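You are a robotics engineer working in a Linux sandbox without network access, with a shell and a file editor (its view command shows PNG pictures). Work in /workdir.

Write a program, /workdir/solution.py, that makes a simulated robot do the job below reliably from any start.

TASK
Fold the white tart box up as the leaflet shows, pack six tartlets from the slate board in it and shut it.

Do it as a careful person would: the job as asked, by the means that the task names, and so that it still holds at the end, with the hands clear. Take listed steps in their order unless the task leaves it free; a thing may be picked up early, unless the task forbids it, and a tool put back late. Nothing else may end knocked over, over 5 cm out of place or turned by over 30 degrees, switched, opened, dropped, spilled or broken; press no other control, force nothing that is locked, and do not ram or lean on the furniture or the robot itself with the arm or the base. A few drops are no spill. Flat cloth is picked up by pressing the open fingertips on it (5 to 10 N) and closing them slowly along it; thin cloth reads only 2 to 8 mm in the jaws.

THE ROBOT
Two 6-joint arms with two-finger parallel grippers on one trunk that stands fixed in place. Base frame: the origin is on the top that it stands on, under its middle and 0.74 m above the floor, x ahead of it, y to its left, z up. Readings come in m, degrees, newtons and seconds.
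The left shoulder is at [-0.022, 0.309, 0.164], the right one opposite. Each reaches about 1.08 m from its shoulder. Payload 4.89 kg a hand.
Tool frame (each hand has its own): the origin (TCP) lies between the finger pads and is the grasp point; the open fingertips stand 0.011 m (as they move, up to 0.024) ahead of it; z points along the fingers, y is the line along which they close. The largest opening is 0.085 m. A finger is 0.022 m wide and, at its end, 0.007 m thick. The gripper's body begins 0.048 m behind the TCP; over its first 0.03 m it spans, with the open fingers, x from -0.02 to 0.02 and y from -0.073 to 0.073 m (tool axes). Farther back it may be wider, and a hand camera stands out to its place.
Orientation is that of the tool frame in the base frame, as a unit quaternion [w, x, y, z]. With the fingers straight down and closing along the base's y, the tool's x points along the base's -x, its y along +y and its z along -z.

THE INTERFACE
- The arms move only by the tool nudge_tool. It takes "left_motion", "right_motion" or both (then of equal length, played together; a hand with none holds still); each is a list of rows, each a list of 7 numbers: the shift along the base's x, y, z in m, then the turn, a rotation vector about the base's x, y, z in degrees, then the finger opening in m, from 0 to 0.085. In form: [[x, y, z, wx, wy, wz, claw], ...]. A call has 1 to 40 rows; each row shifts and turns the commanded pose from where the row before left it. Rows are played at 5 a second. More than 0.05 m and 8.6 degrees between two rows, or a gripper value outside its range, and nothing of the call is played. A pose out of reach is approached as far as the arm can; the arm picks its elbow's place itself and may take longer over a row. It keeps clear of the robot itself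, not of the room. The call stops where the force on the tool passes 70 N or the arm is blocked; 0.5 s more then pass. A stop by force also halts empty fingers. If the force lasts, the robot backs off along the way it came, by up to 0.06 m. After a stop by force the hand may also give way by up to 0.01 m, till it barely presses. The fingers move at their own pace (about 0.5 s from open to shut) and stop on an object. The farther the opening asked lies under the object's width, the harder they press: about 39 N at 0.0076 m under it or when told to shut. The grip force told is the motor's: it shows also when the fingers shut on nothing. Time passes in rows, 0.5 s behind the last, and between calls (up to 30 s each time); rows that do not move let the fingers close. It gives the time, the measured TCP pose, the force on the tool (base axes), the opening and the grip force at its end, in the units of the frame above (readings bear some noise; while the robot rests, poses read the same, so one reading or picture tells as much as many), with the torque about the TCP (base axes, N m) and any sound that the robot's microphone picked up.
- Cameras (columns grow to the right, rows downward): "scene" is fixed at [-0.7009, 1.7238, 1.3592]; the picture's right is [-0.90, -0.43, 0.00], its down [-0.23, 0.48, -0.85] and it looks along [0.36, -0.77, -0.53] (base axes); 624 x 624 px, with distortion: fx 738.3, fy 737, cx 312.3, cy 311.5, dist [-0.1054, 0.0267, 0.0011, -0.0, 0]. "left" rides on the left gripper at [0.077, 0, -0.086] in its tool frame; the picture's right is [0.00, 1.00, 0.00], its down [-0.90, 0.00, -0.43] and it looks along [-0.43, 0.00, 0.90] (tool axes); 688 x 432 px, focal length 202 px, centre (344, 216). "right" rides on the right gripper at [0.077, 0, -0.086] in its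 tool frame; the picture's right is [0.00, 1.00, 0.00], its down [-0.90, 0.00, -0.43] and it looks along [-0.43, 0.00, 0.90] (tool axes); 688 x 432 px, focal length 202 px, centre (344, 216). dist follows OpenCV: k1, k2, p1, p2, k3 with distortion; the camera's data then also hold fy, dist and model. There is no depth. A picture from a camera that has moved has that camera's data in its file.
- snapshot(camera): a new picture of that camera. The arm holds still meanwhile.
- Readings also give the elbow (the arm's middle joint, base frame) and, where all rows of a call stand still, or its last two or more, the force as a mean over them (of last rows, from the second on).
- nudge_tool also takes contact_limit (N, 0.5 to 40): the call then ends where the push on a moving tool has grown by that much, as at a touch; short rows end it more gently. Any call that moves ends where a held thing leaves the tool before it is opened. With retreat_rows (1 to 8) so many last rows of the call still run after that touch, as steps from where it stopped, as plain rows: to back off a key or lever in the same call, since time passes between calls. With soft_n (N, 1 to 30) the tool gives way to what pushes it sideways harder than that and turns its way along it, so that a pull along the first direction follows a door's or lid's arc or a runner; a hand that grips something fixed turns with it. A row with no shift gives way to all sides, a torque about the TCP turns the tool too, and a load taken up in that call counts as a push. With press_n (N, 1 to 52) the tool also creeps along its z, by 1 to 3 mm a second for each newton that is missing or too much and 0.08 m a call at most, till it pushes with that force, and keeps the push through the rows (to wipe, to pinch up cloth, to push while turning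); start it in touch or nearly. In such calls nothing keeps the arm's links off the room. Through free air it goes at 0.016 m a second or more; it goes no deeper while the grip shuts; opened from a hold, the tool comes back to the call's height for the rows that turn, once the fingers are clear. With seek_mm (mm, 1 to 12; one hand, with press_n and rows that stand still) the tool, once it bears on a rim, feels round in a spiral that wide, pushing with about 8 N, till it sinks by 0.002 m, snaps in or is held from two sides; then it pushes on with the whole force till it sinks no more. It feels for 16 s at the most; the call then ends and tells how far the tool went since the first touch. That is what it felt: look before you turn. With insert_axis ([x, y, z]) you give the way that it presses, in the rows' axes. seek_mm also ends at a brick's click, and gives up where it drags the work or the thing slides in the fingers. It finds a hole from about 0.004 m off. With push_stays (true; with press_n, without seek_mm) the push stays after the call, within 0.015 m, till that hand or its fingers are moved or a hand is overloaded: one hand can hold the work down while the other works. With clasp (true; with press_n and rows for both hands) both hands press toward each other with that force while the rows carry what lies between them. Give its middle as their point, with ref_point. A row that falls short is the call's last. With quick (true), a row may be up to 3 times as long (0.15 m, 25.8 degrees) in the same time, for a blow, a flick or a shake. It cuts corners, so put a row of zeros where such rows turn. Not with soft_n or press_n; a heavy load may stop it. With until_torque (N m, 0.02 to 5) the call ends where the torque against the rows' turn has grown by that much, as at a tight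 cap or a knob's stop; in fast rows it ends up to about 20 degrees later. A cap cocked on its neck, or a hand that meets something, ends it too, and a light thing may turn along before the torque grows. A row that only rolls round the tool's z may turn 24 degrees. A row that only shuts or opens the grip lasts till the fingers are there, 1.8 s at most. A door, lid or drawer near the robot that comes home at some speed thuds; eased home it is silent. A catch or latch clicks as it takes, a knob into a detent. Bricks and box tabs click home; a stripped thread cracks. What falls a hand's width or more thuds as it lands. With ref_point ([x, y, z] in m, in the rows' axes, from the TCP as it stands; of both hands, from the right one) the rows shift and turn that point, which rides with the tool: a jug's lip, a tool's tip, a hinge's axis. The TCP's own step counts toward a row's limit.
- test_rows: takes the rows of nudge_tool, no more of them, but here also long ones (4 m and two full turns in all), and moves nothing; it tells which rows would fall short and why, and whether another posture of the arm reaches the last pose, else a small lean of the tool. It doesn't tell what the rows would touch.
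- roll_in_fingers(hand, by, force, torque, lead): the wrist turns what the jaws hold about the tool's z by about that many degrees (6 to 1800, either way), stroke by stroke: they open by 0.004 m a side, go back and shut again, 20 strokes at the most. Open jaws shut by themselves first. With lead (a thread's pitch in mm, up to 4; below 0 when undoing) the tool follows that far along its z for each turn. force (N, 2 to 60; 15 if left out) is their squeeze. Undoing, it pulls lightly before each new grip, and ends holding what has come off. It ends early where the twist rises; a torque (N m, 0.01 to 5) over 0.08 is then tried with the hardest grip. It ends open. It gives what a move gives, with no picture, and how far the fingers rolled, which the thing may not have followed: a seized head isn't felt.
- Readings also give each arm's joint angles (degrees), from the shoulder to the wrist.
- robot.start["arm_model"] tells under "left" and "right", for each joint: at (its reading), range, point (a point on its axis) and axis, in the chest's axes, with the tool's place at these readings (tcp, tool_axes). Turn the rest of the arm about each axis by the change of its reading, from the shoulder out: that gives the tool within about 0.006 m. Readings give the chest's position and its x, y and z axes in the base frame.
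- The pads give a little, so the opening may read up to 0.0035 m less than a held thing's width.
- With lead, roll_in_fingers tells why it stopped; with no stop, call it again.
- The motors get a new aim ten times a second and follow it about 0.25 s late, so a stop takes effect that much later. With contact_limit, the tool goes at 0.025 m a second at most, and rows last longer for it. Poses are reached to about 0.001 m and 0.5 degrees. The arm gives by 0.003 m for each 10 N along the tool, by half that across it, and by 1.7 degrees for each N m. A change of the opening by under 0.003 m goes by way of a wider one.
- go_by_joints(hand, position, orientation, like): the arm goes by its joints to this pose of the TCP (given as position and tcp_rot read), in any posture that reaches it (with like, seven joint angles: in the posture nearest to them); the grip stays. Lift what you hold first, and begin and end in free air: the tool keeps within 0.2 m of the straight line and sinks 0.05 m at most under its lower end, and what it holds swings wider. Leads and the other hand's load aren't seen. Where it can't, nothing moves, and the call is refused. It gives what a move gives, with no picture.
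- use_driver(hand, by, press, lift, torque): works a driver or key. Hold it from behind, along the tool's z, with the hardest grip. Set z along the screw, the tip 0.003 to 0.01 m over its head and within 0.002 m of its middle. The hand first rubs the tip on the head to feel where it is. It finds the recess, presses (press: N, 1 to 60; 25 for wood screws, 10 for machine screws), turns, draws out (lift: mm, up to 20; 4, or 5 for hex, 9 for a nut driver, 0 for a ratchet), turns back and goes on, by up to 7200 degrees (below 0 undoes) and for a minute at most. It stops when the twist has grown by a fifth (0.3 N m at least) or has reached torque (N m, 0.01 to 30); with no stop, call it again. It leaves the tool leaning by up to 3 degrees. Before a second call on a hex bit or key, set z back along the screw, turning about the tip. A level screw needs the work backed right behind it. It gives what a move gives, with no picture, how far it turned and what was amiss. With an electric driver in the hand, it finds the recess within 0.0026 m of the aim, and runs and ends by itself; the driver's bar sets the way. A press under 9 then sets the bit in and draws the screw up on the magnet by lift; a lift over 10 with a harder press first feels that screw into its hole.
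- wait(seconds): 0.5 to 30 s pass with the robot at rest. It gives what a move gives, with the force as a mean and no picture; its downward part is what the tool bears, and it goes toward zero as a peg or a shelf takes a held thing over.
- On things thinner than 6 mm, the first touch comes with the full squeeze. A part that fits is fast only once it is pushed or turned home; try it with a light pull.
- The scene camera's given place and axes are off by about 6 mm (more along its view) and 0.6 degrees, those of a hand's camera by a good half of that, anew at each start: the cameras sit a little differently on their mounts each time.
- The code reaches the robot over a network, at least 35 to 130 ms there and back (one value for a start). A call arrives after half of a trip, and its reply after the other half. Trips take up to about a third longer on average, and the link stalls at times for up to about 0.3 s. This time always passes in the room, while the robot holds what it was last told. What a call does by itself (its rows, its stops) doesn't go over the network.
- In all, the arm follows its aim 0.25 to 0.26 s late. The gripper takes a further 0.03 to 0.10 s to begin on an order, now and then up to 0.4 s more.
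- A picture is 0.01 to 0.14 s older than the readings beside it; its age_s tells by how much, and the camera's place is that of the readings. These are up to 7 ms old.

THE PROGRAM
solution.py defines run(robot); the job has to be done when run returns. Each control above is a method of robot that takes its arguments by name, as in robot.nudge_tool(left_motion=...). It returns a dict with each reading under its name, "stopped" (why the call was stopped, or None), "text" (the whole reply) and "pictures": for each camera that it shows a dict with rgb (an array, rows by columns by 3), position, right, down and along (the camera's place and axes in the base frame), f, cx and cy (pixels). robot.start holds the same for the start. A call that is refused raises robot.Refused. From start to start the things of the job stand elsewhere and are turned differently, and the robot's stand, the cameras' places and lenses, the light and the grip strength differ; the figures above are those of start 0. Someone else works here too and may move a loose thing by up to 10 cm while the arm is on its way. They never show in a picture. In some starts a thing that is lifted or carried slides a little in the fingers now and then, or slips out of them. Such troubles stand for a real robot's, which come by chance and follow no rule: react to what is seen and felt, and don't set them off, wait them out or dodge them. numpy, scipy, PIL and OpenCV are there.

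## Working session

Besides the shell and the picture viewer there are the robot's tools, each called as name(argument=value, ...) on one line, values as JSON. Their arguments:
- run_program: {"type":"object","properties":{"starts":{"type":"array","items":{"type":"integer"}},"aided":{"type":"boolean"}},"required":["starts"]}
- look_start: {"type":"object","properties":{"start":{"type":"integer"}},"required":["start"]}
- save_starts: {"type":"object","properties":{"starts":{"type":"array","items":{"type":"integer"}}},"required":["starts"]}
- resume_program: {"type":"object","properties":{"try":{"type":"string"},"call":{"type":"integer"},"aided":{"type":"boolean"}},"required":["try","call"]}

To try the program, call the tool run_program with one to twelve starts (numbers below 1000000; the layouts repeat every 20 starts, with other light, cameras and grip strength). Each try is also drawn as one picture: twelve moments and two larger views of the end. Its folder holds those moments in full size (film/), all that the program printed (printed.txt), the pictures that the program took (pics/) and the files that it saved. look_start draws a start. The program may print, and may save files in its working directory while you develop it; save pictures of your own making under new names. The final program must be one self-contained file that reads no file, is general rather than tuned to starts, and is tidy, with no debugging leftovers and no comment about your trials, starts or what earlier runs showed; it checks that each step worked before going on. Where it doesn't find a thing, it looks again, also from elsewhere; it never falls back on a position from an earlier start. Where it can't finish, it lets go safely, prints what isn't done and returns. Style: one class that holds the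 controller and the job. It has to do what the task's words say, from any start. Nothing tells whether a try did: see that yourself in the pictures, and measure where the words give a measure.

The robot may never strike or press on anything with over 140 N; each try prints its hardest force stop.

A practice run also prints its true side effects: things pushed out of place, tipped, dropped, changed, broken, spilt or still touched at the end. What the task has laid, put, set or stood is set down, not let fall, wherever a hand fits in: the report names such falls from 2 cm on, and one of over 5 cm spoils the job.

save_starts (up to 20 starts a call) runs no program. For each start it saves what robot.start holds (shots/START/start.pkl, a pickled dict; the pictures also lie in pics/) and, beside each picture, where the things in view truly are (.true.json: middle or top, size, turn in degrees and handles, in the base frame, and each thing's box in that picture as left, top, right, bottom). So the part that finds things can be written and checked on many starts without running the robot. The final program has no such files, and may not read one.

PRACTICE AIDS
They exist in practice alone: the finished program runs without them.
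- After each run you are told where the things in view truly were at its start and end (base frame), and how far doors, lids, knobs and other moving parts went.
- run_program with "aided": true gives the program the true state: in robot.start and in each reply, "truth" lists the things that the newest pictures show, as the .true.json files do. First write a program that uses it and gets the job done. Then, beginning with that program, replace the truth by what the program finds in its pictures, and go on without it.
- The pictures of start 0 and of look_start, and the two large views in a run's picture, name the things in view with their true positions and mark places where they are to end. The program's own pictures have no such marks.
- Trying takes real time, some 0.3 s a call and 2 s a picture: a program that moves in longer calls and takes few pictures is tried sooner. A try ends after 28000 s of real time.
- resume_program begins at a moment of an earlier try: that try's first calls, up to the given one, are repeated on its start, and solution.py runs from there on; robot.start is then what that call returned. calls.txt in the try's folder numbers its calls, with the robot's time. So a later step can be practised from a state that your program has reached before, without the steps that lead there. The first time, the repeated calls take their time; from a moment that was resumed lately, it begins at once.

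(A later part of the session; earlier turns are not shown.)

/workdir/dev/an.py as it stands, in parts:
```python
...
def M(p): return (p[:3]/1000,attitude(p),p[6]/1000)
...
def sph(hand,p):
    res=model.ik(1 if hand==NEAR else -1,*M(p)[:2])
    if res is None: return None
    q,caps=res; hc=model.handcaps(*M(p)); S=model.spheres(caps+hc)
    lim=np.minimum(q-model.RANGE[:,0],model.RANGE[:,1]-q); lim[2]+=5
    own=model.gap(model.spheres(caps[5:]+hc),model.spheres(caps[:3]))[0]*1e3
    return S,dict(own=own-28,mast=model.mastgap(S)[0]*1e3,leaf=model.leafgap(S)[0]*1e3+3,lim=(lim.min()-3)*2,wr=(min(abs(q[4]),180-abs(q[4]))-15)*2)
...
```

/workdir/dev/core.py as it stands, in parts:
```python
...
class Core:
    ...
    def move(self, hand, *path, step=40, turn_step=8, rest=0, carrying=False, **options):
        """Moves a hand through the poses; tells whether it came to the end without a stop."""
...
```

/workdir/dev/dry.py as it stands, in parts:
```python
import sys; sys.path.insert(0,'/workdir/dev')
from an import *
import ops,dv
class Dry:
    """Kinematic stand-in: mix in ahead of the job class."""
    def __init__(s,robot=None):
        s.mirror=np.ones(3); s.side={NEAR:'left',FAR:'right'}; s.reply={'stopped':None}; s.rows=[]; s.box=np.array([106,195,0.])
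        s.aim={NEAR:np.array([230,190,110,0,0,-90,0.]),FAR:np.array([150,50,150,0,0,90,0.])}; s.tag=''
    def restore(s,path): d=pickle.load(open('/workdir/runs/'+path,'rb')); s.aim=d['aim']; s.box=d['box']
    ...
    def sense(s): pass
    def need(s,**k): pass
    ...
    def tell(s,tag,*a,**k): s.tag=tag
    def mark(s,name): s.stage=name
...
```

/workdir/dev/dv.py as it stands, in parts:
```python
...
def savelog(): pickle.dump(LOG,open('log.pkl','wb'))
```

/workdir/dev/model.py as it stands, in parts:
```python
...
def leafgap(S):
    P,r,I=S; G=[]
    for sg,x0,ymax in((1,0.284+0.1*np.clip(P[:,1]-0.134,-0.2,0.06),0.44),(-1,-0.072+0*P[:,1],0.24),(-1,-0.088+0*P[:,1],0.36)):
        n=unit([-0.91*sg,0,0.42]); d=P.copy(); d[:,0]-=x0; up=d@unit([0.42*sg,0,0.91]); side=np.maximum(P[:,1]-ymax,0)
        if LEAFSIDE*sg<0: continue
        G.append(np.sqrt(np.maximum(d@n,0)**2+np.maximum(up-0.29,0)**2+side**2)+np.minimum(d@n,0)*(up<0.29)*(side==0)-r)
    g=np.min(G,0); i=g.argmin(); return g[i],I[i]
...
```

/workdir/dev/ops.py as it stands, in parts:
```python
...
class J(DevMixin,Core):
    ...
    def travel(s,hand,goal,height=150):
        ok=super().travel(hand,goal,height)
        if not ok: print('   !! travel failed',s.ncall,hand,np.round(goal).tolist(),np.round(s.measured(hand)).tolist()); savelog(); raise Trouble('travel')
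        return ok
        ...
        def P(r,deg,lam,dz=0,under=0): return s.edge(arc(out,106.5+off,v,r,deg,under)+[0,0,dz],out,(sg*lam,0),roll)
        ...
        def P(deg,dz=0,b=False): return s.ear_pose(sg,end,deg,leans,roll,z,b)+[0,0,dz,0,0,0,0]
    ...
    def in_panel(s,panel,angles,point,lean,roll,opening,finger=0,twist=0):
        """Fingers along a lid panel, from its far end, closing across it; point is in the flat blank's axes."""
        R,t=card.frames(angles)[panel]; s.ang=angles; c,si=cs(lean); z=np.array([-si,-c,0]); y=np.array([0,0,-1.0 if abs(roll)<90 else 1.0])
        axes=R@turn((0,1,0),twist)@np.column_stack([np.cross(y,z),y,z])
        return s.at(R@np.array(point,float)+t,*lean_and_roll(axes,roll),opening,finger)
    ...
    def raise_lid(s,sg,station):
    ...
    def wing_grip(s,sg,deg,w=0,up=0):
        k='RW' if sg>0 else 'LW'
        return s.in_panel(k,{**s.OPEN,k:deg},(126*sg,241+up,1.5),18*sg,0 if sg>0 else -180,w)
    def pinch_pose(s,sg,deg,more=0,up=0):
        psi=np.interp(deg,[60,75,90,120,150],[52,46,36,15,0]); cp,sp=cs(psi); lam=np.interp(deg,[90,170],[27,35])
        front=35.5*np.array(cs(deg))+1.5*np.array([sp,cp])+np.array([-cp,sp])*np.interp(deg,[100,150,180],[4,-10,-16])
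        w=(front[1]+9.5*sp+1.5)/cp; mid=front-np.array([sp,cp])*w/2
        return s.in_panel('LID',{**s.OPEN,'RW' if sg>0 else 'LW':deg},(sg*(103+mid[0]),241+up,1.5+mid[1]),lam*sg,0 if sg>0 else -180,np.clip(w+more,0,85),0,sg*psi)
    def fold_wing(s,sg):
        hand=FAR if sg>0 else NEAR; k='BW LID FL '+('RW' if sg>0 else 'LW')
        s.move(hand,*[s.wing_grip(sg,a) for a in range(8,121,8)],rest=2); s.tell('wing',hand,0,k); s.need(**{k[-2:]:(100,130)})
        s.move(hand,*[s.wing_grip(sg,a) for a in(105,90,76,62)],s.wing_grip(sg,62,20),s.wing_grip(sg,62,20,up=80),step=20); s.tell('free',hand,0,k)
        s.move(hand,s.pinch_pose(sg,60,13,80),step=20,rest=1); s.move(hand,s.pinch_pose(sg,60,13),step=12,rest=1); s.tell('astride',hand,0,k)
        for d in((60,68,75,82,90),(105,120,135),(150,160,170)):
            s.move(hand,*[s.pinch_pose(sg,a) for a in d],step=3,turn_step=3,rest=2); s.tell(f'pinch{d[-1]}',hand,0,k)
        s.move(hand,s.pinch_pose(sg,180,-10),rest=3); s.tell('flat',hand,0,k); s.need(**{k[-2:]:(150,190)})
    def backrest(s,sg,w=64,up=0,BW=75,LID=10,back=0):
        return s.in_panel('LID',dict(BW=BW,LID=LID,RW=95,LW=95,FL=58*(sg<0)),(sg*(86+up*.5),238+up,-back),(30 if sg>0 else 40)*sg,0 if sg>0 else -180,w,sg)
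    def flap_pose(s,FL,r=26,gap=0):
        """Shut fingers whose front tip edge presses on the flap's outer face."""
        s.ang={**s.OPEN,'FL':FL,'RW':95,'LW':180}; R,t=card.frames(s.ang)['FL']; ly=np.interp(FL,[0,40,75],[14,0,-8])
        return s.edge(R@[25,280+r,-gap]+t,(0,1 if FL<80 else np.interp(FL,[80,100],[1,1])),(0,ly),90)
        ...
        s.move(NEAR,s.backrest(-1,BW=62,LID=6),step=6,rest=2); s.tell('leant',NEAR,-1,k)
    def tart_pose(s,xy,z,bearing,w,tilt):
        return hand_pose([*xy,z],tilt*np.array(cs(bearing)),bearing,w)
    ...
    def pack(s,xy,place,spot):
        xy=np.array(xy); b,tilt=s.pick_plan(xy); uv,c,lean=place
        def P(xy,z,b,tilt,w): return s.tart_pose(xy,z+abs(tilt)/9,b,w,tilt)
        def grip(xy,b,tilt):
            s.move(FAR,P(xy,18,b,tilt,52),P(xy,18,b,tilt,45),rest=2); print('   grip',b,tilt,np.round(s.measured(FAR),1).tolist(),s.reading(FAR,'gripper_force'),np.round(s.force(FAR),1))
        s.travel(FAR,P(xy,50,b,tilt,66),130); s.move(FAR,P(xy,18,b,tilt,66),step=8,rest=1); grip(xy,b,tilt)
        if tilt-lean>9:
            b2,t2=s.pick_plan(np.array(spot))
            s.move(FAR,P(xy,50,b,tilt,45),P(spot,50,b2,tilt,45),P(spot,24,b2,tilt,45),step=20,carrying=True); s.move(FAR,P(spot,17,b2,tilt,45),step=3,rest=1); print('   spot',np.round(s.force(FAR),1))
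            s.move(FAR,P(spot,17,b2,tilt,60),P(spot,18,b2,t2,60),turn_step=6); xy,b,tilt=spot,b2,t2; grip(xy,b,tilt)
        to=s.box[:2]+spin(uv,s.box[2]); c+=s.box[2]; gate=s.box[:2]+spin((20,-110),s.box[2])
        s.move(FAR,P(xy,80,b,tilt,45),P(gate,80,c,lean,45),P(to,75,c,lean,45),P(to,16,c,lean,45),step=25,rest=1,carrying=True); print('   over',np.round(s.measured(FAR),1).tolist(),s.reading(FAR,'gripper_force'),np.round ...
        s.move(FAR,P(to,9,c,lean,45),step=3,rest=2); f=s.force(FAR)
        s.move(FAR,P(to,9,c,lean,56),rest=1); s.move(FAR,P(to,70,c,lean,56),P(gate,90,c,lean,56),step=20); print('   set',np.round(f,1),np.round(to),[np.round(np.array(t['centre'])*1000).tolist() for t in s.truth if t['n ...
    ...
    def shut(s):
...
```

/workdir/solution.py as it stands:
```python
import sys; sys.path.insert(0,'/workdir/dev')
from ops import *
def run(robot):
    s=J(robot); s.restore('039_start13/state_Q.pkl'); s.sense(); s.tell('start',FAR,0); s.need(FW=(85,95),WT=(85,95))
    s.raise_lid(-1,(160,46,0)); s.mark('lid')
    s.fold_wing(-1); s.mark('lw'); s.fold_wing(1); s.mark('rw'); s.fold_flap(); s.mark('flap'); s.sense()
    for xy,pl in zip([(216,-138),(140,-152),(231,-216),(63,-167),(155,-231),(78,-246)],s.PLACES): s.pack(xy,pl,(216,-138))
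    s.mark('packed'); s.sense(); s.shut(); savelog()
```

```bash
cd /workdir; d=$(ls -d runs/* | tail -1); echo $d; sed -n '10,200p' $d/printed.txt | cut -c1-170 | head -90
```

```text
runs/046_start13
== lid at call 19
20:wing [-90.6, 83.1, 162.2] F[8.3, -2.7, -1.4] w3.5 BW=73 LID=10 FL=-1 LW=119 [158.4, 45.6, -0.3] tilt2
21:free [-114.9, 90.4, 240.7] F[0.3, -0.2, 0.5] w20.0 BW=72 LID=10 FL=-1 LW=61 [159.2, 44.6, -0.8] tilt2
23:astride [-93.1, 92.0, 159.7] F[0.7, 0.6, -0.2] w84.8 BW=72 LID=10 FL=-1 LW=61 [159.2, 44.6, -0.8] tilt2
   !! 24 near stopped in row 14 (left hand): the held thing left the tool; the commanded pose is now the measured one
25:pinch90 [-84.9, 87.5, 160.6] F[-3.0, 1.5, 0.6] w59.8 BW=72 LID=10 FL=-1 LW=73 [159.6, 44.9, -1.0] tilt2
26:pinch135 [-80.0, 90.8, 160.5] F[9.3, -2.9, -1.4] w39.7 BW=70 LID=12 FL=-1 LW=104 [158.2, 43.9, -1.6] tilt1
27:pinch170 [-81.0, 97.2, 159.7] F[10.2, -10.2, -2.9] w37.8 BW=64 LID=18 FL=1 LW=105 [159.0, 42.1, -2.7] tilt2
28:flat [-82.0, 100.0, 159.3] F[9.7, -12.7, -4.7] w37.7 BW=61 LID=21 FL=1 LW=103 [159.4, 41.2, -3.2] tilt2
Traceback (most recent call last):
  File "solution.py", line 6, in run
    s.fold_wing(-1); s.mark('lw'); s.fold_wing(1); s.mark('rw'); s.fold_flap(); s.mark('flap'); s.sense()
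    ~~~~~~~~~~~^^^^
  File "/workdir/dev/ops.py", line 150, in fold_wing
    s.move(hand,s.pinch_pose(sg,180,-10),rest=3); s.tell('flat',hand,0,k); s.need(**{k[-2:]:(150,190)})
                                                                           ~~~~~~^^^^^^^^^^^^^^^^^^^^^^
  File "/workdir/dev/dv.py", line 48, in need
    if k in P and not a<=P[k]['now']<=b: savelog(); raise Trouble(f'{k} {P[k]["now"]}')
                                                    ^^^^^^^^^^^^^^^^^^^^^^^^^^^^^^^^^^^
core.Trouble: LW 102.8
```

```bash
cd /workdir; python - <<'E'
s=open('dev/ops.py').read()
s=s.replace("psi=np.interp(deg,[60,75,90,120,150],[52,46,36,15,0])","psi=np.interp(deg,[60,90,120,150,168],[52,48,36,15,0])")
s=s.replace("np.interp(deg,[100,150,180],[4,-10,-16])","np.interp(deg,[60,90,120,150,180],[-2,3,4,-2,-12])")
s=s.replace("lam=np.interp(deg,[90,170],[27,35])","lam=np.interp(deg,[90,170],[30,35])")
s=s.replace("241+up,1.5+mid[1])","244+up,1.5+mid[1])")
s=s.replace("((60,68,75,82,90),(105,120,135),(150,160,170))","((60,68,75,82,90),(105,120),(135,150),(160,170))")
open('dev/ops.py','w').write(s)
E
python dev/dry.py 4 1 | head -12
```

```text
:raise_lid far leaf -6 [206, -67, 35, 10, -28, 181, 0]
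card lid:fold_wing FL links 2.4 near BW75 LID10 LW120
lid:fold_wing near mast 3 [50, 122, 184, -4, -12, -104, 0]
lid:fold_wing near own 0 [58, 145, 174, -19, 28, -231, 76]
card lid:fold_wing FL palm -3.2 near BW75 LID10 LW90
card lid:fold_wing LID knuckle -0.5 near BW75 LID10 LW180
card lw:fold_wing FL links 2.4 far BW75 LID10 RW120
card lw:fold_wing LID knuckle -0.5 other BW75 LID10 RW120
lw:fold_wing far lim -12 [248, 125, 184, -9, -11, -120, 0]
card lw:fold_wing FL palm -3.2 far BW75 LID10 RW90
card rw:fold_flap LID knuckle -0.5 other BW75 LID10 RW95 LW95 FL0
card flap:pack LID knuckle 0.2 other BW62 LID6 RW95 LW95 FL58
```

```bash
cd /workdir; python - <<'E'
s=open('dev/ops.py').read()
s=s.replace("[52,48,36,15,0])","[52,45,34,15,0])")
s=s.replace("lam=np.interp(deg,[90,170],[30,35])","lam=np.interp(deg,[60,90],[28,35])")
s=s.replace("for a in range(8,121,8)]","for a in np.linspace(0,114,16)[1:]]").replace("for a in(105,90,76,62)],s.wing_grip(sg,62,20),s.wing_grip(sg,62,20,up=80)","for a in(100,86,72,59)],s.wing_grip(sg,59,20),s.wing_grip(sg,59,20,up=80)")
open('dev/ops.py','w').write(s)
E
python dev/dry.py 4 1 | head -12
```

```text
:raise_lid far leaf -6 [206, -67, 35, 10, -28, 181, 0]
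lid:fold_wing near mast 2 [48, 122, 184, -5, -12, -108, 0]
lid:fold_wing near own -10 [75, 142, 177, -25, 29, -224, 66]
card lid:fold_wing FL palm 0.7 near BW75 LID10 LW120
card lid:fold_wing LID knuckle -0.5 near BW75 LID10 LW180
card lw:fold_wing LID knuckle -0.5 other BW75 LID10 RW114
lw:fold_wing far lim 2 [251, 123, 184, -7, -11, -114, 0]
card lw:fold_wing FL palm 0.7 far BW75 LID10 RW120
card rw:fold_flap LID knuckle -0.5 other BW75 LID10 RW95 LW95 FL0
card flap:pack LID knuckle 0.2 other BW62 LID6 RW95 LW95 FL58
card packed:shut LID knuckle 0.2 other BW62 LID6 FL58 RW95 LW95
card packed:shut FL knuckle -6.0 other BW62 LID6 RW95 LW95 FL58
```

```bash
cd /workdir; sed -i 's/lam=np.interp(deg,\[60,90\],\[28,35\])/lam=np.interp(deg,[60,90,125],[28,30,35])/; s/244+up,1.5+mid/246+up,1.5+mid/' dev/ops.py; python dev/dry.py 4 1 | head -5
```

```text
:raise_lid far leaf -6 [206, -67, 35, 10, -28, 181, 0]
lid:fold_wing near mast 2 [48, 122, 184, -5, -12, -108, 0]
card lid:fold_wing FL palm -0.5 near BW75 LID10 LW90
card lid:fold_wing FL knuckle -0.1 near BW75 LID10 LW180
card lw:fold_wing FL knuckle -0.1 other BW75 LID10 RW114
```

resume_program(try="039_start13", call=223, aided=true)

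```text
start 13: the program ran to its end; ended at 772 s after 148 calls; force stops 0; side effects: none; picture: runs/047_start13/film.png
truly, at the start (base frame, m): white tart box middle [0.066, 0.167, 0.002], turned -11.0 degrees; tartlet middle [0.216, -0.138, 0.021], turned 109.0 degrees; white tart box inside top [0.066, 0.169, 0.003], turned -11.0 degrees; tartlet middle [0.231, -0.216, 0.021], turned 156.0 degrees; tartlet middle [0.155, -0.231, 0.021], turned 62.0 degrees; tartlet middle [0.078, -0.246, 0.021], turned -32.0 degrees; tartlet middle [0.063, -0.167, 0.021], turned -79.0 degrees; tartlet middle [0.14, -0.152, 0.021], turned 15.0 degrees; tart box leaflet middle [0.451, 0.106, 0.133], turned -95.0 degrees; white tart box right front ear middle [0.171, 0.037, 0.002], turned to -0.0 degrees (shut 90.0, open 0.0); white tart box right side middle [0.192, 0.142, 0.002], turned to 0.0 degrees (shut 90.0, open 0.0); slate board middle [0.147, -0.192, 0.006], turned -79.0 degrees; white tart box right back ear middle [0.213, 0.243, 0.002], turned to 0.0 degrees (shut 90.0, open 0.0); white tart box wall top middle [0.04, 0.04, 0.002], turned to -0.0 degrees (shut 90.0, open 0.0); white tart box inner wall middle [0.035, 0.015, 0.002], turned to 0.0 degrees (shut 90.0, open 0.0); white tart box front wall middle [0.045, 0.065, 0.002], turned to -0.0 degrees (shut 90.0, open 0.0)
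truly, at the end (base frame, m): white tart box middle [0.201, 0.002, 0.002], turned 22.0 degrees; tartlet middle [0.137, -0.004, 0.012], turned -110.0 degrees; white tart box inside top [0.2, 0.003, 0.003], turned 22.0 degrees; tartlet middle [0.187, 0.025, 0.012], turned 171.0 degrees; tartlet middle [0.242, 0.049, 0.012], turned -104.0 degrees; tartlet middle [0.208, -0.026, 0.012], turned 67.0 degrees; tartlet middle [0.264, -0.003, 0.012], turned -37.0 degrees; tartlet middle [0.138, -0.149, 0.021], turned 15.0 degrees; white tart box wall top middle [0.23, -0.071, 0.047], turned to 88.4 degrees (shut 90.0, open 0.0); white tart box inner wall middle [0.229, -0.067, 0.025], turned to 90.7 degrees (shut 90.0, open 0.0); white tart box front wall middle [0.231, -0.074, 0.024], turned to 89.4 degrees (shut 90.0, open 0.0); white tart box right front ear middle [0.303, -0.041, 0.025], turned to 89.6 degrees (shut 90.0, open 0.0); white tart box lid middle [0.127, 0.183, 0.045], turned to -0.3 degrees (shut 90.0, open 0.0); white tart box right side middle [0.3, 0.042, 0.024], turned to 89.1 degrees (shut 90.0, open 0.0); white tart box back wall middle [0.162, 0.097, 0.01], turned to 20.9 degrees (shut 90.0, open 0.0); white tart box left back ear middle [0.096, 0.046, 0.024], turned to 85.3 degrees (shut 90.0, open 0.0)
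truly, parts that move: white tart box right front ear turns from 90 (shut) to 0 (open) degrees: -0 at the start, -0 to 90 on the way, 89.6 at the end; white tart box right side turns from 90 (shut) to 0 (open) degrees: 0 at the start, 0 to 89.3 on the way, 89.1 at the end; white tart box right back ear turns from 90 (shut) to 0 (open) degrees: 0 at the start, 0 to 88.8 on the way, 85.1 at the end; white tart box wall top turns from 90 (shut) to 0 (open) degrees: -0 at the start, -0 to 90.4 on the way, 88.4 at the end; white tart box inner wall turns from 90 (shut) to 0 (open) degrees: 0 at the start, 0 to 90.7 on the way, 90.7 at the end; white tart box front wall turns from 90 (shut) to 0 (open) degrees: -0 at the start, -0 to 90.5 on the way, 89.4 at the end; white tart box lid turns from 90 (shut) to 0 (open) degrees: 0.2 at the start, -10 to 15.2 on the way, -0.3 at the end; white tart box right lid wing turns from 90 (shut) to 0 (open) degrees: 0.1 at the start, -1.2 to 172 on the way, 93.7 at the end
0.2 -0.7]
   over [196.5, 23.1, 37.6, -0.0, -0.2, 60.8, 46.3] 2.8 [ 0.4 -0.1 -0.4]
   set [-0.  -0.  -0.5] [196.  24.] [[196.0, 22.0, 12.0]]
   grip 80 6 [62.5, -164.5, 38.6, 1.1, 5.8, 79.8, 46.8] 2.2 [0.2 0.1 0.2]
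   spot [-0.1  0.3  0. ]
   grip 30 0 [215.0, -137.9, 38.6, -0.2, -0.1, 30.0, 46.4] 1.7 [-0.2  0.  -0.5]
   over [250.8, 37.6, 36.1, -5.7, -5.7, 45.5, 46.4] 2.3 [ 0.2  0.3 -0.2]
   set [ 0.3  0.1 -0.7] [254.  40.] [[253.0, 40.0, 12.0]]
   grip 60 15 [158.6, -225.3, 41.0, 7.4, 13.0, 59.9, 46.4] 1.9 [-0.3 -0.1 -0.2]
   spot [ 0.4 -0.  -0.3]
   grip 30 0 [216.3, -137.2, 40.2, -0.0, -0.0, 30.1, 46.5] 2.0 [-0.1 -0.1 -0.3]
   over [211.5, -28.8, 39.4, -0.0, 0.3, 60.7, 46.5] 1.9 [-0.1  0.3  0.4]
   set [-0.   0.2 -0.3] [211. -30.] [[211.0, -30.0, 12.0]]
   grip 70 24 [82.1, -238.4, 38.5, 8.5, 22.7, 70.0, 46.5] 2.3 [ 0.1  0.1 -0.3]
   spot [0.1 0.5 0. ]
   !! 124 far stopped in row 4 (right hand): the held thing left the tool; the commanded pose is now the measured one
   grip 30 0 [215.8, -138.0, 39.3, 0.2, -0.2, 30.0, 46.3] 2.2 [ 0.5  0.2 -0.2]
   over [269.5, -12.3, 38.0, 0.0, -0.3, 60.8, 46.3] 2.3 [-0.9 -0.  -0.2]
   set [-0.1 -0.1 -0.7] [269. -14.] []
== packed at call 129
133:behind [31.3, 124.2, 165.1] F[0.2, -0.2, -0.2] w75.8 BW=41 LID=3 FL=47 RW=94 LW=103 [207.9, -4.0, 16.9] 
135:nearoff [-136.0, 184.7, 277.6] F[0.1, 0.6, 0.1] w85.0 BW=26 LID=0 FL=38 RW=94 LW=103 [200.7, 1.8, 22.2] 
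136:(88, 30, -12) [30.4, 26.6, 156.5] F[-0.2, -0.5, 0.0] w75.8 BW=26 RW=94 LW=103 [200.6, 1.8, 22.1] 
137:(89, 50, -22) [30.8, -9.7, 128.9] F[-0.1, -0.3, 0.0] w75.8 BW=26 LW=103 [200.6, 1.8, 22.1] 
138:(89, 65, -28) [29.7, -26.7, 102.3] F[-0.3, -0.0, -0.3] w75.8 BW=26 LW=103 [200.6, 1.8, 22.1] 
141:backstop [-29.0, 94.4, 15.4] F[0.4, -0.0, 0.2] w0.0 BW=21 LID=-0 LW=103 [200.6, 1.8, 22.1] 
== ajar at call 141
142:flapin [30.0, -33.8, 88.8] F[-0.1, 0.2, -0.1] w36.5 BW=21 LID=-0 LW=103 [200.6, 1.8, 22.1] 
143:lid76 [30.2, -37.8, 78.0] F[0.4, -0.4, -0.0] w36.5 BW=21 LID=-0 LW=103 [200.6, 1.8, 22.1] 
144:lid80.5 [30.8, -39.9, 68.1] F[0.0, 0.0, -0.3] w36.5 BW=21 LID=-0 LW=103 [200.6, 1.8, 22.1] 
145:rolled [31.1, -39.8, 64.1] F[-0.0, 0.1, 0.1] w38.1 BW=21 LID=-0 LW=103 [200.6, 1.8, 22.1] 
146:down [31.2, -41.5, 45.8] F[0.1, 0.0, -0.2] w38.1 BW=21 LID=-0 LW=103 [200.6, 1.8, 22.1] 
147:faroff [31.1, -42.3, 106.1] F[-0.2, 0.1, 0.2] w38.1 BW=21 LID=-0 LW=103 [200.6, 1.8, 22.1] 
148:end [-23.4, 108.5, 133.9] F[0.2, -0.0, 0.0] w0.0 BW=21 LID=-0 RW=94 LW=103 [200.6, 1.7, 22.1]
```

```bash
cd /workdir; d=$(ls -d runs/* | tail -1); echo $d; sed -n '10,200p' $d/printed.txt | grep -v '^  File\|^    ' | cut -c1-170 | head -100
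```

```text
runs/047_start13
== lid at call 19
20:wing [-93.1, 81.8, 161.8] F[6.7, -2.6, -2.1] w3.8 BW=74 LID=9 FL=-1 LW=113 [158.4, 45.4, -0.3] tilt1
21:free [-116.6, 91.0, 241.2] F[0.8, -0.1, 0.5] w20.0 BW=73 LID=10 FL=-1 LW=58 [159.3, 44.9, -0.6] tilt1
23:astride [-99.5, 95.0, 165.4] F[0.0, 0.3, -0.7] w76.5 BW=73 LID=10 FL=-1 LW=58 [159.3, 44.9, -0.6] tilt1
24:pinch90 [-79.1, 89.0, 166.2] F[-2.6, -0.4, 1.0] w67.1 BW=73 LID=10 FL=-1 LW=84 [159.8, 45.1, -0.6] tilt1
25:pinch120 [-69.8, 91.8, 166.5] F[-2.8, -0.8, -0.1] w49.9 BW=73 LID=10 FL=-1 LW=115 [159.4, 45.9, -1.1] tilt1
26:pinch150 [-71.2, 96.8, 165.7] F[2.7, -0.5, 0.1] w25.0 BW=74 LID=10 FL=-1 LW=147 [158.8, 45.9, -0.6] tilt1
27:pinch170 [-76.2, 101.5, 164.4] F[1.3, -0.6, 0.5] w10.8 BW=74 LID=10 FL=-1 LW=167 [159.3, 45.1, -0.6] tilt1
28:flat [-77.2, 103.5, 164.7] F[6.9, -3.4, -0.2] w7.7 BW=73 LID=10 FL=-1 LW=172 [158.6, 45.1, -0.4] tilt1
== lw at call 28
29:wing [92.5, 82.0, 161.0] F[-7.2, 0.0, -0.0] w3.8 BW=73 LID=10 FL=-1 RW=111 [158.7, 45.6, -0.2] tilt1
30:free [116.5, 89.9, 239.5] F[0.0, 0.3, 0.0] w19.9 BW=73 LID=10 FL=-1 RW=57 [157.6, 45.4, 0.3] tilt1
32:astride [98.2, 92.6, 164.9] F[-0.5, 0.3, -0.1] w76.8 BW=73 LID=10 FL=2 RW=57 [157.3, 45.6, 0.2] tilt1
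33:pinch90 [81.7, 89.5, 166.5] F[6.9, 3.2, 0.1] w68.8 BW=73 LID=10 FL=2 RW=67 [157.4, 45.1, 0.4] tilt1
34:pinch120 [72.3, 91.7, 166.4] F[6.6, 4.7, -1.6] w56.0 BW=73 LID=10 FL=2 RW=95 [159.4, 49.4, 1.9] tilt1
35:pinch150 [67.8, 97.7, 164.8] F[-11.6, 4.1, -0.3] w34.8 BW=74 LID=10 FL=2 RW=130 [165.9, 52.4, 2.5] tilt1
36:pinch170 [74.9, 100.6, 164.0] F[-3.8, 1.0, -0.6] w10.5 BW=73 LID=9 FL=2 RW=168 [160.7, 44.6, -0.8] tilt1
37:flat [75.9, 103.4, 163.1] F[-7.2, -0.3, 0.4] w8.1 BW=73 LID=10 FL=2 RW=172 [162.4, 46.4, -0.3] tilt1
== rw at call 37
39:off [129.9, 82.0, 246.9] F[0.9, -0.7, 0.0] w64.3 BW=73 LID=10 FL=1 RW=94 LW=172 [161.7, 46.1, 0.5] tilt1
44:flap60 [26.2, 100.4, 215.0] F[-1.1, 9.0, 4.5] w0.0 BW=71 LID=13 FL=50 RW=94 LW=172 [158.8, 41.9, -2.8] tilt1
45:flap112 [27.0, 91.5, 200.4] F[0.7, 9.5, 18.0] w0.0 BW=70 LID=15 FL=91 RW=94 LW=172 [158.4, 41.6, -2.5] 
46:free [25.0, 104.0, 248.0] F[0.0, 0.0, -0.3] w0.0 BW=71 LID=11 FL=48 RW=94 LW=172 [159.1, 43.6, 0.1] tilt1
47:backrest [-85.0, 104.9, 156.5] F[-0.0, 0.2, 0.1] w63.7 BW=54 LID=4 FL=47 RW=94 LW=104 [202.9, -4.6, 16.1] tilt1
48:leant [-85.7, 146.7, 144.2] F[-0.5, 0.4, -0.1] w63.7 BW=41 LID=3 FL=47 RW=94 LW=104 [204.3, -5.1, 15.8] 
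== flap at call 48
   !! 54 far stopped in row 4 (right hand): the held thing left the tool; the commanded pose is now the measured one
   grip 30 0 [216.0, -137.9, 40.3, -0.1, -0.1, 30.0, 46.1] 2.4 [ 0.1 -0.7  2.3]
   over [140.6, 6.8, 37.5, 7.8, -2.1, 165.8, 46.1] 1.5 [ 0.5  0.3 -0.7]
   set [-0.7  0.   0.9] [138.   7.] []
   grip 30 0 [140.3, -151.5, 41.9, 0.2, 0.1, 29.5, 49.3] 0.0 [-0.1 -1.2  2.7]
   over [154.6, -44.7, 38.5, 2.0, 3.6, 60.6, 45.4] 0.1 [ 0.7  0.2 -0.7]
   set [ 0.   0.3 -0.1] [154. -46.] []
   !! 79 far stopped in row 4 (right hand): the held thing left the tool; the commanded pose is now the measured one
   grip 50 3 [231.8, -215.3, 40.7, 2.0, 2.0, 49.8, 46.3] 2.9 [ 0.4  0.2 -0.7]
   over [196.5, 23.1, 37.6, -0.0, -0.2, 60.8, 46.3] 2.8 [ 0.4 -0.1 -0.4]
   set [-0.  -0.  -0.5] [196.  24.] [[196.0, 22.0, 12.0]]
   grip 80 6 [62.5, -164.5, 38.6, 1.1, 5.8, 79.8, 46.8] 2.2 [0.2 0.1 0.2]
   spot [-0.1  0.3  0. ]
   grip 30 0 [215.0, -137.9, 38.6, -0.2, -0.1, 30.0, 46.4] 1.7 [-0.2  0.  -0.5]
   over [250.8, 37.6, 36.1, -5.7, -5.7, 45.5, 46.4] 2.3 [ 0.2  0.3 -0.2]
   set [ 0.3  0.1 -0.7] [254.  40.] [[253.0, 40.0, 12.0]]
   grip 60 15 [158.6, -225.3, 41.0, 7.4, 13.0, 59.9, 46.4] 1.9 [-0.3 -0.1 -0.2]
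   spot [ 0.4 -0.  -0.3]
   grip 30 0 [216.3, -137.2, 40.2, -0.0, -0.0, 30.1, 46.5] 2.0 [-0.1 -0.1 -0.3]
   over [211.5, -28.8, 39.4, -0.0, 0.3, 60.7, 46.5] 1.9 [-0.1  0.3  0.4]
   set [-0.   0.2 -0.3] [211. -30.] [[211.0, -30.0, 12.0]]
   grip 70 24 [82.1, -238.4, 38.5, 8.5, 22.7, 70.0, 46.5] 2.3 [ 0.1  0.1 -0.3]
   spot [0.1 0.5 0. ]
   !! 124 far stopped in row 4 (right hand): the held thing left the tool; the commanded pose is now the measured one
   grip 30 0 [215.8, -138.0, 39.3, 0.2, -0.2, 30.0, 46.3] 2.2 [ 0.5  0.2 -0.2]
   over [269.5, -12.3, 38.0, 0.0, -0.3, 60.8, 46.3] 2.3 [-0.9 -0.  -0.2]
   set [-0.1 -0.1 -0.7] [269. -14.] []
== packed at call 129
133:behind [31.3, 124.2, 165.1] F[0.2, -0.2, -0.2] w75.8 BW=41 LID=3 FL=47 RW=94 LW=103 [207.9, -4.0, 16.9] 
135:nearoff [-136.0, 184.7, 277.6] F[0.1, 0.6, 0.1] w85.0 BW=26 LID=0 FL=38 RW=94 LW=103 [200.7, 1.8, 22.2] 
136:(88, 30, -12) [30.4, 26.6, 156.5] F[-0.2, -0.5, 0.0] w75.8 BW=26 RW=94 LW=103 [200.6, 1.8, 22.1] 
137:(89, 50, -22) [30.8, -9.7, 128.9] F[-0.1, -0.3, 0.0] w75.8 BW=26 LW=103 [200.6, 1.8, 22.1] 
138:(89, 65, -28) [29.7, -26.7, 102.3] F[-0.3, -0.0, -0.3] w75.8 BW=26 LW=103 [200.6, 1.8, 22.1] 
141:backstop [-29.0, 94.4, 15.4] F[0.4, -0.0, 0.2] w0.0 BW=21 LID=-0 LW=103 [200.6, 1.8, 22.1] 
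== ajar at call 141
142:flapin [30.0, -33.8, 88.8] F[-0.1, 0.2, -0.1] w36.5 BW=21 LID=-0 LW=103 [200.6, 1.8, 22.1] 
143:lid76 [30.2, -37.8, 78.0] F[0.4, -0.4, -0.0] w36.5 BW=21 LID=-0 LW=103 [200.6, 1.8, 22.1] 
144:lid80.5 [30.8, -39.9, 68.1] F[0.0, 0.0, -0.3] w36.5 BW=21 LID=-0 LW=103 [200.6, 1.8, 22.1] 
145:rolled [31.1, -39.8, 64.1] F[-0.0, 0.1, 0.1] w38.1 BW=21 LID=-0 LW=103 [200.6, 1.8, 22.1] 
146:down [31.2, -41.5, 45.8] F[0.1, 0.0, -0.2] w38.1 BW=21 LID=-0 LW=103 [200.6, 1.8, 22.1] 
147:faroff [31.1, -42.3, 106.1] F[-0.2, 0.1, 0.2] w38.1 BW=21 LID=-0 LW=103 [200.6, 1.8, 22.1] 
148:end [-23.4, 108.5, 133.9] F[0.2, -0.0, 0.0] w0.0 BW=21 LID=-0 RW=94 LW=103 [200.6, 1.7, 22.1] 
```

```bash
cd /workdir; sed -n '274,292p' runs/047_start13/calls.txt | cut -c1-260; head -3 runs/047_start13/calls.txt | cut -c1-200
```

```text
274 585.5 s nudge_tool
275 586.9 s nudge_tool
276 588.5 s nudge_tool
277 590.4 s nudge_tool
278 591.1 s nudge_tool
279 598.1 s nudge_tool
280 599.7 s nudge_tool
281 600.6 s nudge_tool
282 603.8 s nudge_tool
283 608.7 s nudge_tool
284 609.9 s nudge_tool
285 610.8 s nudge_tool
286 612.1 s nudge_tool
287 613.3 s nudge_tool
288 614.2 s nudge_tool
289 615.8 s nudge_tool
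290 617.6 s nudge_tool
291 621.6 s nudge_tool
292 623.2 s nudge_tool
1 1.4 s nudge_tool
2 2.5 s nudge_tool
3 4.3 s nudge_tool
```

```bash
cd /workdir; python - <<'E'
s=open('dev/ops.py').read()
a=s.index("    def flap_pose"); b=s.index("    def tart_pose")
new='''    def flap_grip(s,FL,w=0,out=0):
        return s.in_panel('FL',{**s.OPEN,'FL':FL,'RW':95,'LW':175},(35,294+out,1.5),10,180,w)
    def fold_flap(s):
        k='BW LID FL RW LW'
        s.move(FAR,s.backrest(1,back=4),step=10,rest=2); s.move(FAR,s.backrest(1,up=90,back=4),step=20); s.tell('off',FAR,0,k)
        s.travel(FAR,s.flap_grip(0,36,45),290); s.move(FAR,s.flap_grip(0,36),step=12,rest=1); s.move(FAR,s.flap_grip(0),rest=2); s.tell('flapgrip',FAR,0,k)
        s.move(FAR,*[s.flap_grip(a) for a in np.linspace(0,120,17)[1:]],rest=4); s.tell('flap',FAR,0,k)
        s.move(FAR,*[s.flap_grip(a) for a in np.linspace(120,63,9)[1:]],rest=1); s.tell('back',FAR,0,k)
        s.move(NEAR,s.backrest(-1,30,back=2),s.backrest(-1,back=2),step=5,rest=2); s.tell('backrest',NEAR,-1,k)
        s.move(FAR,s.flap_grip(63,24),rest=2); s.move(FAR,s.flap_grip(63,24,50),step=15); s.tell('free',FAR,0,k)
        s.move(NEAR,s.backrest(-1,BW=62,LID=6),step=6,rest=2); s.tell('leant',NEAR,-1,k)
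'''
s=s[:a]+new+s[b:]
s=s.replace("P(xy,18,b,tilt,52),P(xy,18,b,tilt,45),rest=2","P(xy,18,b,tilt,43),rest=3").replace(",45),P(",",43),P(").replace(",45),step",",43),step")
open('dev/ops.py','w').write(s)
open('solution.py','w').write('''import sys; sys.path.insert(0,'/workdir/dev')
from ops import *
def run(robot):
    s=J(robot); s.restore('039_start13/state_Q.pkl'); s.sense(); s.tell('start',FAR,0); s.need(FW=(85,95),WT=(85,95))
    s.raise_lid(-1,(160,46,0)); s.mark('lid')
    s.fold_wing(-1); s.mark('lw'); s.fold_wing(1); s.mark('rw'); s.fold_flap(); s.mark('flap'); s.sense(); s.need(BW=(55,70))
    s.shut(); savelog()
''')
E
grep -n "45" dev/ops.py | sed -n 1,30p | grep -i "P(xy\|P(to\|P(spot" | cut -c1-200; python dev/dry.py 4 1 | tail -n +4
```

```text
card lid:fold_wing FL knuckle -0.1 near BW75 LID10 LW180
card lw:fold_wing FL knuckle -0.1 other BW75 LID10 RW114
lw:fold_wing far lim 2 [251, 123, 184, -7, -11, -114, 0]
card lw:fold_wing FL palm -0.5 far BW75 LID10 RW90
card rw:fold_flap FL knuckle -0.1 other BW75 LID10 RW95 LW95 FL0
card rw:fold_flap LID knuckle 0.2 near BW62 LID6 RW95 LW95 FL58
rw:fold_flap far leaf -147 [199, 118, 182, 22, -112, 196, 0]
rw:fold_flap far lim -19 [199, 115, 193, 17, -96, 191, 0]
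card flap:shut LID knuckle 0.2 other BW62 LID6 FL58 RW95 LW95
card flap:shut FL knuckle -6.0 other BW62 LID6 RW95 LW95 FL58
64 calls
```

```bash
cd /workdir; cat > /tmp/t4.py <<'E'
import sys; sys.path.insert(0,'/workdir/dev')
from dry import *
from ops import J
class D(Dry,J): pass
s=D(); s.box=np.array([160,46,0.]); model.LEAFSIDE=1
for op in(dict(BW=75,LID=10),dict(BW=62,LID=5)):
  s.OPEN=op; n=s.pinch_pose(-1,180,-10); x=sph(NEAR,n); print(op,{k:round(v) for k,v in x[1].items() if v<30})
  for lean in(-10,10,30):
    for FL in(0,60,90,105,120):
        p=s.in_panel('FL',{**s.OPEN,'FL':FL},(35,294,1.5),lean,180,0); y=sph(FAR,p); q=model.ik(-1,*M(p)[:2])[0]
        print(lean,FL,np.round(q).astype(int).tolist(),{k:round(v) for k,v in y[1].items() if v<30},round(model.gap(x[0],y[0])[0]*1e3),model.leafgap(y[0])[1])
E
python /tmp/t4.py
```

```text
{'BW': 75, 'LID': 10} {}
-10 0 [69, 15, 90, 104, 101, -112] {} 22 0
-10 60 [54, 5, 138, 196, 70, -111] {} 91 5
-10 90 [48, 35, 141, 260, 58, -94] {'leaf': 25, 'lim': 20} 101 5
-10 105 [48, 49, 134, 284, 59, -82] {'leaf': -23, 'lim': -28} 101 5
-10 120 [51, 59, 123, -61, 65, -73] {'leaf': -66, 'lim': 4} 97 5
10 0 [61, 17, 85, 93, 84, -119] {} 66 13
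10 60 [42, 3, 135, 174, 45, -127] {} 108 5
10 90 [36, 35, 136, 250, 26, -99] {'leaf': -30, 'wr': 23} 106 5
10 105 [37, 48, 125, -75, 28, -73] {'leaf': -99, 'lim': -24, 'wr': 26} 105 5
10 120 [39, 57, 115, -55, 37, -57] {'leaf': -147, 'lim': 17} 104 5
30 0 [54, 22, 79, 79, 69, -129] {} 108 13
30 60 [37, 6, 125, 134, 30, -156] {'wr': 30} 111 13
30 90 [32, 27, 135, 190, 5, -149] {'leaf': -28, 'wr': -20} 108 5
30 105 [33, 45, 104, -46, 9, -21] {'leaf': -188, 'wr': -12} 107 5
30 120 [35, 52, 100, -35, 22, -20] {'leaf': -211, 'wr': 13} 106 5
{'BW': 62, 'LID': 5} {'own': -4, 'lim': 15}
-10 0 [73, 35, 61, 77, 106, -107] {} 22 0
-10 60 [63, 9, 119, 166, 83, -112] {} 91 5
-10 90 [56, 22, 134, 222, 69, -103] {} 101 5
-10 105 [55, 36, 133, 250, 65, -95] {'leaf': 18} 101 5
-10 120 [54, 49, 126, 273, 65, -86] {'leaf': -28, 'lim': -6} 97 5
10 0 [66, 38, 54, 68, 90, -112] {} 66 13
10 60 [53, 9, 116, 150, 60, -124] {} 108 5
10 90 [45, 22, 131, 207, 41, -115] {'leaf': 14} 106 5
10 105 [43, 37, 129, 242, 34, -100] {'leaf': -41} 105 5
10 120 [43, 50, 120, 272, 34, -81] {'leaf': -101, 'lim': -4} 104 5
30 0 [60, 42, 50, 58, 75, -119] {} 108 13
30 60 [47, 14, 108, 125, 44, -142] {} 111 13
30 90 [40, 20, 125, 167, 21, -145] {'leaf': -17, 'wr': 13} 108 5
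30 105 [39, 36, 123, 210, 11, -125] {'leaf': -76, 'wr': -8} 107 5
30 120 [39, 52, 102, 280, 10, -58] {'leaf': -191, 'lim': -19, 'wr': -9} 106 5
```

```bash
cd /workdir; python - <<'E'
s=open('dev/ops.py').read()
s=s.replace("(35,294+out,1.5),10,180,w)","(45,294+out,1.5),np.interp(FL,[0,60],[0,-12]),180,w)")
s=s.replace("""        s.travel(FAR,s.flap_grip(0,36,45),290)""","""        s.OPEN=dict(BW=64,LID=6); s.move(NEAR,s.pinch_pose(-1,180,-10),step=6,turn_step=3,rest=1); s.tell('leant',NEAR,0,k)
        s.travel(FAR,s.flap_grip(0,36,45),290)""")
s=s.replace("np.linspace(0,120,17)","np.linspace(0,105,15)").replace("np.linspace(120,63,9)","np.linspace(105,55,8)").replace("flap_grip(63,","flap_grip(55,")
s=s.replace("s.move(NEAR,s.backrest(-1,30,back=2),s.backrest(-1,back=2),step=5,rest=2)","s.move(NEAR,s.backrest(-1,30,0,64,6,2),s.backrest(-1,64,0,64,6,2),step=5,rest=2)")
open('dev/ops.py','w').write(s)
E
python dev/dry.py 4 1 | tail -n +8
```

```text
card rw:fold_flap FL knuckle -0.1 other BW75 LID10 RW95 LW95 FL0
card rw:fold_flap LID knuckle 0.2 near BW62 LID6 RW95 LW95 FL58
card flap:shut LID knuckle 0.2 other BW62 LID6 FL58 RW95 LW95
card flap:shut FL knuckle -6.0 other BW62 LID6 RW95 LW95 FL58
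65 calls
```

resume_program(try="039_start13", call=223, aided=true)

```text
start 13: the program crashed; ended at 595 s after 53 calls; force stops 0; side effects: tart box lid is still touched; picture: runs/048_start13/film.png
truly, at the start (base frame, m): white tart box middle [0.066, 0.167, 0.002], turned -11.0 degrees; tartlet middle [0.216, -0.138, 0.021], turned 109.0 degrees; white tart box inside top [0.066, 0.169, 0.003], turned -11.0 degrees; tartlet middle [0.231, -0.216, 0.021], turned 156.0 degrees; tartlet middle [0.155, -0.231, 0.021], turned 62.0 degrees; tartlet middle [0.078, -0.246, 0.021], turned -32.0 degrees; tartlet middle [0.063, -0.167, 0.021], turned -79.0 degrees; tartlet middle [0.14, -0.152, 0.021], turned 15.0 degrees; tart box leaflet middle [0.451, 0.106, 0.133], turned -95.0 degrees; white tart box right front ear middle [0.171, 0.037, 0.002], turned to -0.0 degrees (shut 90.0, open 0.0); white tart box right side middle [0.192, 0.142, 0.002], turned to 0.0 degrees (shut 90.0, open 0.0); slate board middle [0.147, -0.192, 0.006], turned -79.0 degrees; white tart box right back ear middle [0.213, 0.243, 0.002], turned to 0.0 degrees (shut 90.0, open 0.0); white tart box wall top middle [0.04, 0.04, 0.002], turned to -0.0 degrees (shut 90.0, open 0.0); white tart box inner wall middle [0.035, 0.015, 0.002], turned to 0.0 degrees (shut 90.0, open 0.0); white tart box front wall middle [0.045, 0.065, 0.002], turned to -0.0 degrees (shut 90.0, open 0.0)
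truly, at the end (base frame, m): white tart box middle [0.174, -0.016, 0.002], turned 7.0 degrees; white tart box inside top [0.174, -0.014, 0.003], turned 7.0 degrees; tartlet middle [0.231, -0.216, 0.021], turned 156.0 degrees; tartlet middle [0.063, -0.167, 0.021], turned -79.0 degrees; tartlet middle [0.14, -0.152, 0.021], turned 15.0 degrees; white tart box left lid wing middle [0.058, 0.127, 0.103], turned to 103.5 degrees (shut 90.0, open 0.0); white tart box lid flap middle [0.149, 0.197, 0.164], turned to 52.7 degrees (shut 90.0, open 0.0); white tart box lid middle [0.155, 0.149, 0.09], turned to 2.3 degrees (shut 90.0, open 0.0); white tart box right lid wing middle [0.255, 0.15, 0.103], turned to 96.2 degrees (shut 90.0, open 0.0); white tart box left back ear middle [0.084, 0.054, 0.024], turned to 86.9 degrees (shut 90.0, open 0.0); white tart box back wall middle [0.162, 0.081, 0.018], turned to 44.9 degrees (shut 90.0, open 0.0); white tart box left side middle [0.068, -0.028, 0.024], turned to 90.5 degrees (shut 90.0, open 0.0); white tart box right back ear middle [0.245, 0.073, 0.024], turned to 85.4 degrees (shut 90.0, open 0.0); white tart box right side middle [0.28, -0.003, 0.024], turned to 89.1 degrees (shut 90.0, open 0.0); tart box leaflet middle [0.451, 0.106, 0.133], turned -95.0 degrees; white tart box wall top middle [0.183, -0.094, 0.047], turned to 88.6 degrees (shut 90.0, open 0.0)
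truly, parts that move: white tart box right front ear turns from 90 (shut) to 0 (open) degrees: -0 at the start, -0 to 90 on the way, 89.6 at the end; white tart box right side turns from 90 (shut) to 0 (open) degrees: 0 at the start, 0 to 89.3 on the way, 89.1 at the end; white tart box right back ear turns from 90 (shut) to 0 (open) degrees: 0 at the start, 0 to 88.8 on the way, 85.4 at the end; white tart box wall top turns from 90 (shut) to 0 (open) degrees: -0 at the start, -0 to 90.4 on the way, 88.6 at the end; white tart box inner wall turns from 90 (shut) to 0 (open) degrees: 0 at the start, 0 to 90.5 on the way, 90.5 at the end; white tart box front wall turns from 90 (shut) to 0 (open) degrees: -0 at the start, -0 to 90.5 on the way, 89.3 at the end; white tart box lid turns from 90 (shut) to 0 (open) degrees: 0.2 at the start, -10 to 10.9 on the way, 2.3 at the end; white tart box right lid wing turns from 90 (shut) to 0 (open) degrees: 0.1 at the start, -1 to 172 on the way, 96.2 at the end
-5.0, -0.2, -0.6] w3.2 BW=72 LID=10 FL=-1 RW=112 [160.7, 45.4, -0.2] tilt2
31:free [117.1, 90.2, 241.1] F[-0.1, -0.1, -0.3] w20.1 BW=72 LID=10 FL=-1 RW=57 [160.6, 44.4, 0.3] tilt2
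33:astride [99.1, 93.1, 164.8] F[-0.2, 0.4, 0.3] w76.7 BW=72 LID=10 FL=2 RW=57 [157.7, 43.9, 0.5] tilt1
34:pinch90 [82.0, 90.1, 166.8] F[6.5, 1.7, 0.4] w68.6 BW=72 LID=10 FL=2 RW=74 [159.3, 43.4, 0.8] tilt2
35:pinch120 [72.0, 91.9, 166.2] F[5.5, 2.8, 0.3] w53.0 BW=72 LID=10 FL=2 RW=106 [161.3, 46.9, 1.7] tilt2
36:pinch150 [71.9, 97.2, 165.4] F[-2.2, 0.8, 0.0] w25.9 BW=72 LID=9 FL=1 RW=146 [160.8, 44.6, 0.2] tilt2
37:pinch170 [76.6, 101.1, 164.2] F[-2.3, 0.2, 0.2] w10.5 BW=72 LID=10 FL=1 RW=168 [160.7, 44.4, -0.2] tilt2
38:flat [78.3, 103.6, 163.8] F[-6.0, -1.0, 0.2] w7.9 BW=72 LID=10 FL=1 RW=172 [162.3, 45.1, 0.0] tilt2
== rw at call 38
40:off [130.2, 85.7, 248.4] F[-0.2, 0.0, 0.1] w63.8 BW=72 LID=9 FL=1 RW=96 LW=172 [161.7, 43.9, 0.6] tilt2
41:leant [-78.2, 141.9, 152.7] F[-0.1, -1.0, 0.0] w7.2 BW=59 LID=7 FL=1 RW=96 LW=172 [165.3, 43.6, 2.4] tilt2
47:flapgrip [44.2, 160.3, 198.9] F[-0.1, 0.8, 0.0] w2.9 BW=60 LID=8 FL=1 RW=96 LW=172 [163.7, 46.1, -0.0] tilt2
48:flap [46.3, 141.7, 189.1] F[6.8, 6.4, 5.9] w2.9 BW=64 LID=8 FL=102 RW=96 LW=172 [158.7, 50.9, -1.7] 
49:back [46.1, 147.3, 197.4] F[1.6, 3.3, -1.0] w2.9 BW=62 LID=6 FL=56 RW=96 LW=172 [159.8, 45.6, -1.4] tilt1
50:backrest [-85.1, 142.5, 145.1] F[-0.3, -0.1, -0.1] w64.2 BW=59 LID=6 FL=58 RW=96 LW=104 [163.4, 34.4, -0.3] tilt2
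52:free [44.2, 117.2, 237.6] F[-0.5, 0.4, 0.7] w24.0 BW=46 LID=2 FL=53 RW=96 LW=104 [173.7, -15.7, 6.8] 
53:leant [-84.8, 146.0, 143.7] F[0.0, 0.3, -0.3] w64.6 BW=45 LID=2 FL=53 RW=96 LW=104 [173.9, -15.7, 6.8] 
== flap at call 53
Traceback (most recent call last):
  File "solution.py", line 6, in run
    s.fold_wing(-1); s.mark('lw'); s.fold_wing(1); s.mark('rw'); s.fold_flap(); s.mark('flap'); s.sense(); s.need(BW=(55,70))
                                                                                                           ~~~~~~^^^^^^^^^^^^
  File "/workdir/dev/dv.py", line 48, in need
    if k in P and not a<=P[k]['now']<=b: savelog(); raise Trouble(f'{k} {P[k]["now"]}')
                                                    ^^^^^^^^^^^^^^^^^^^^^^^^^^^^^^^^^^^
core.Trouble: BW 44.9
```

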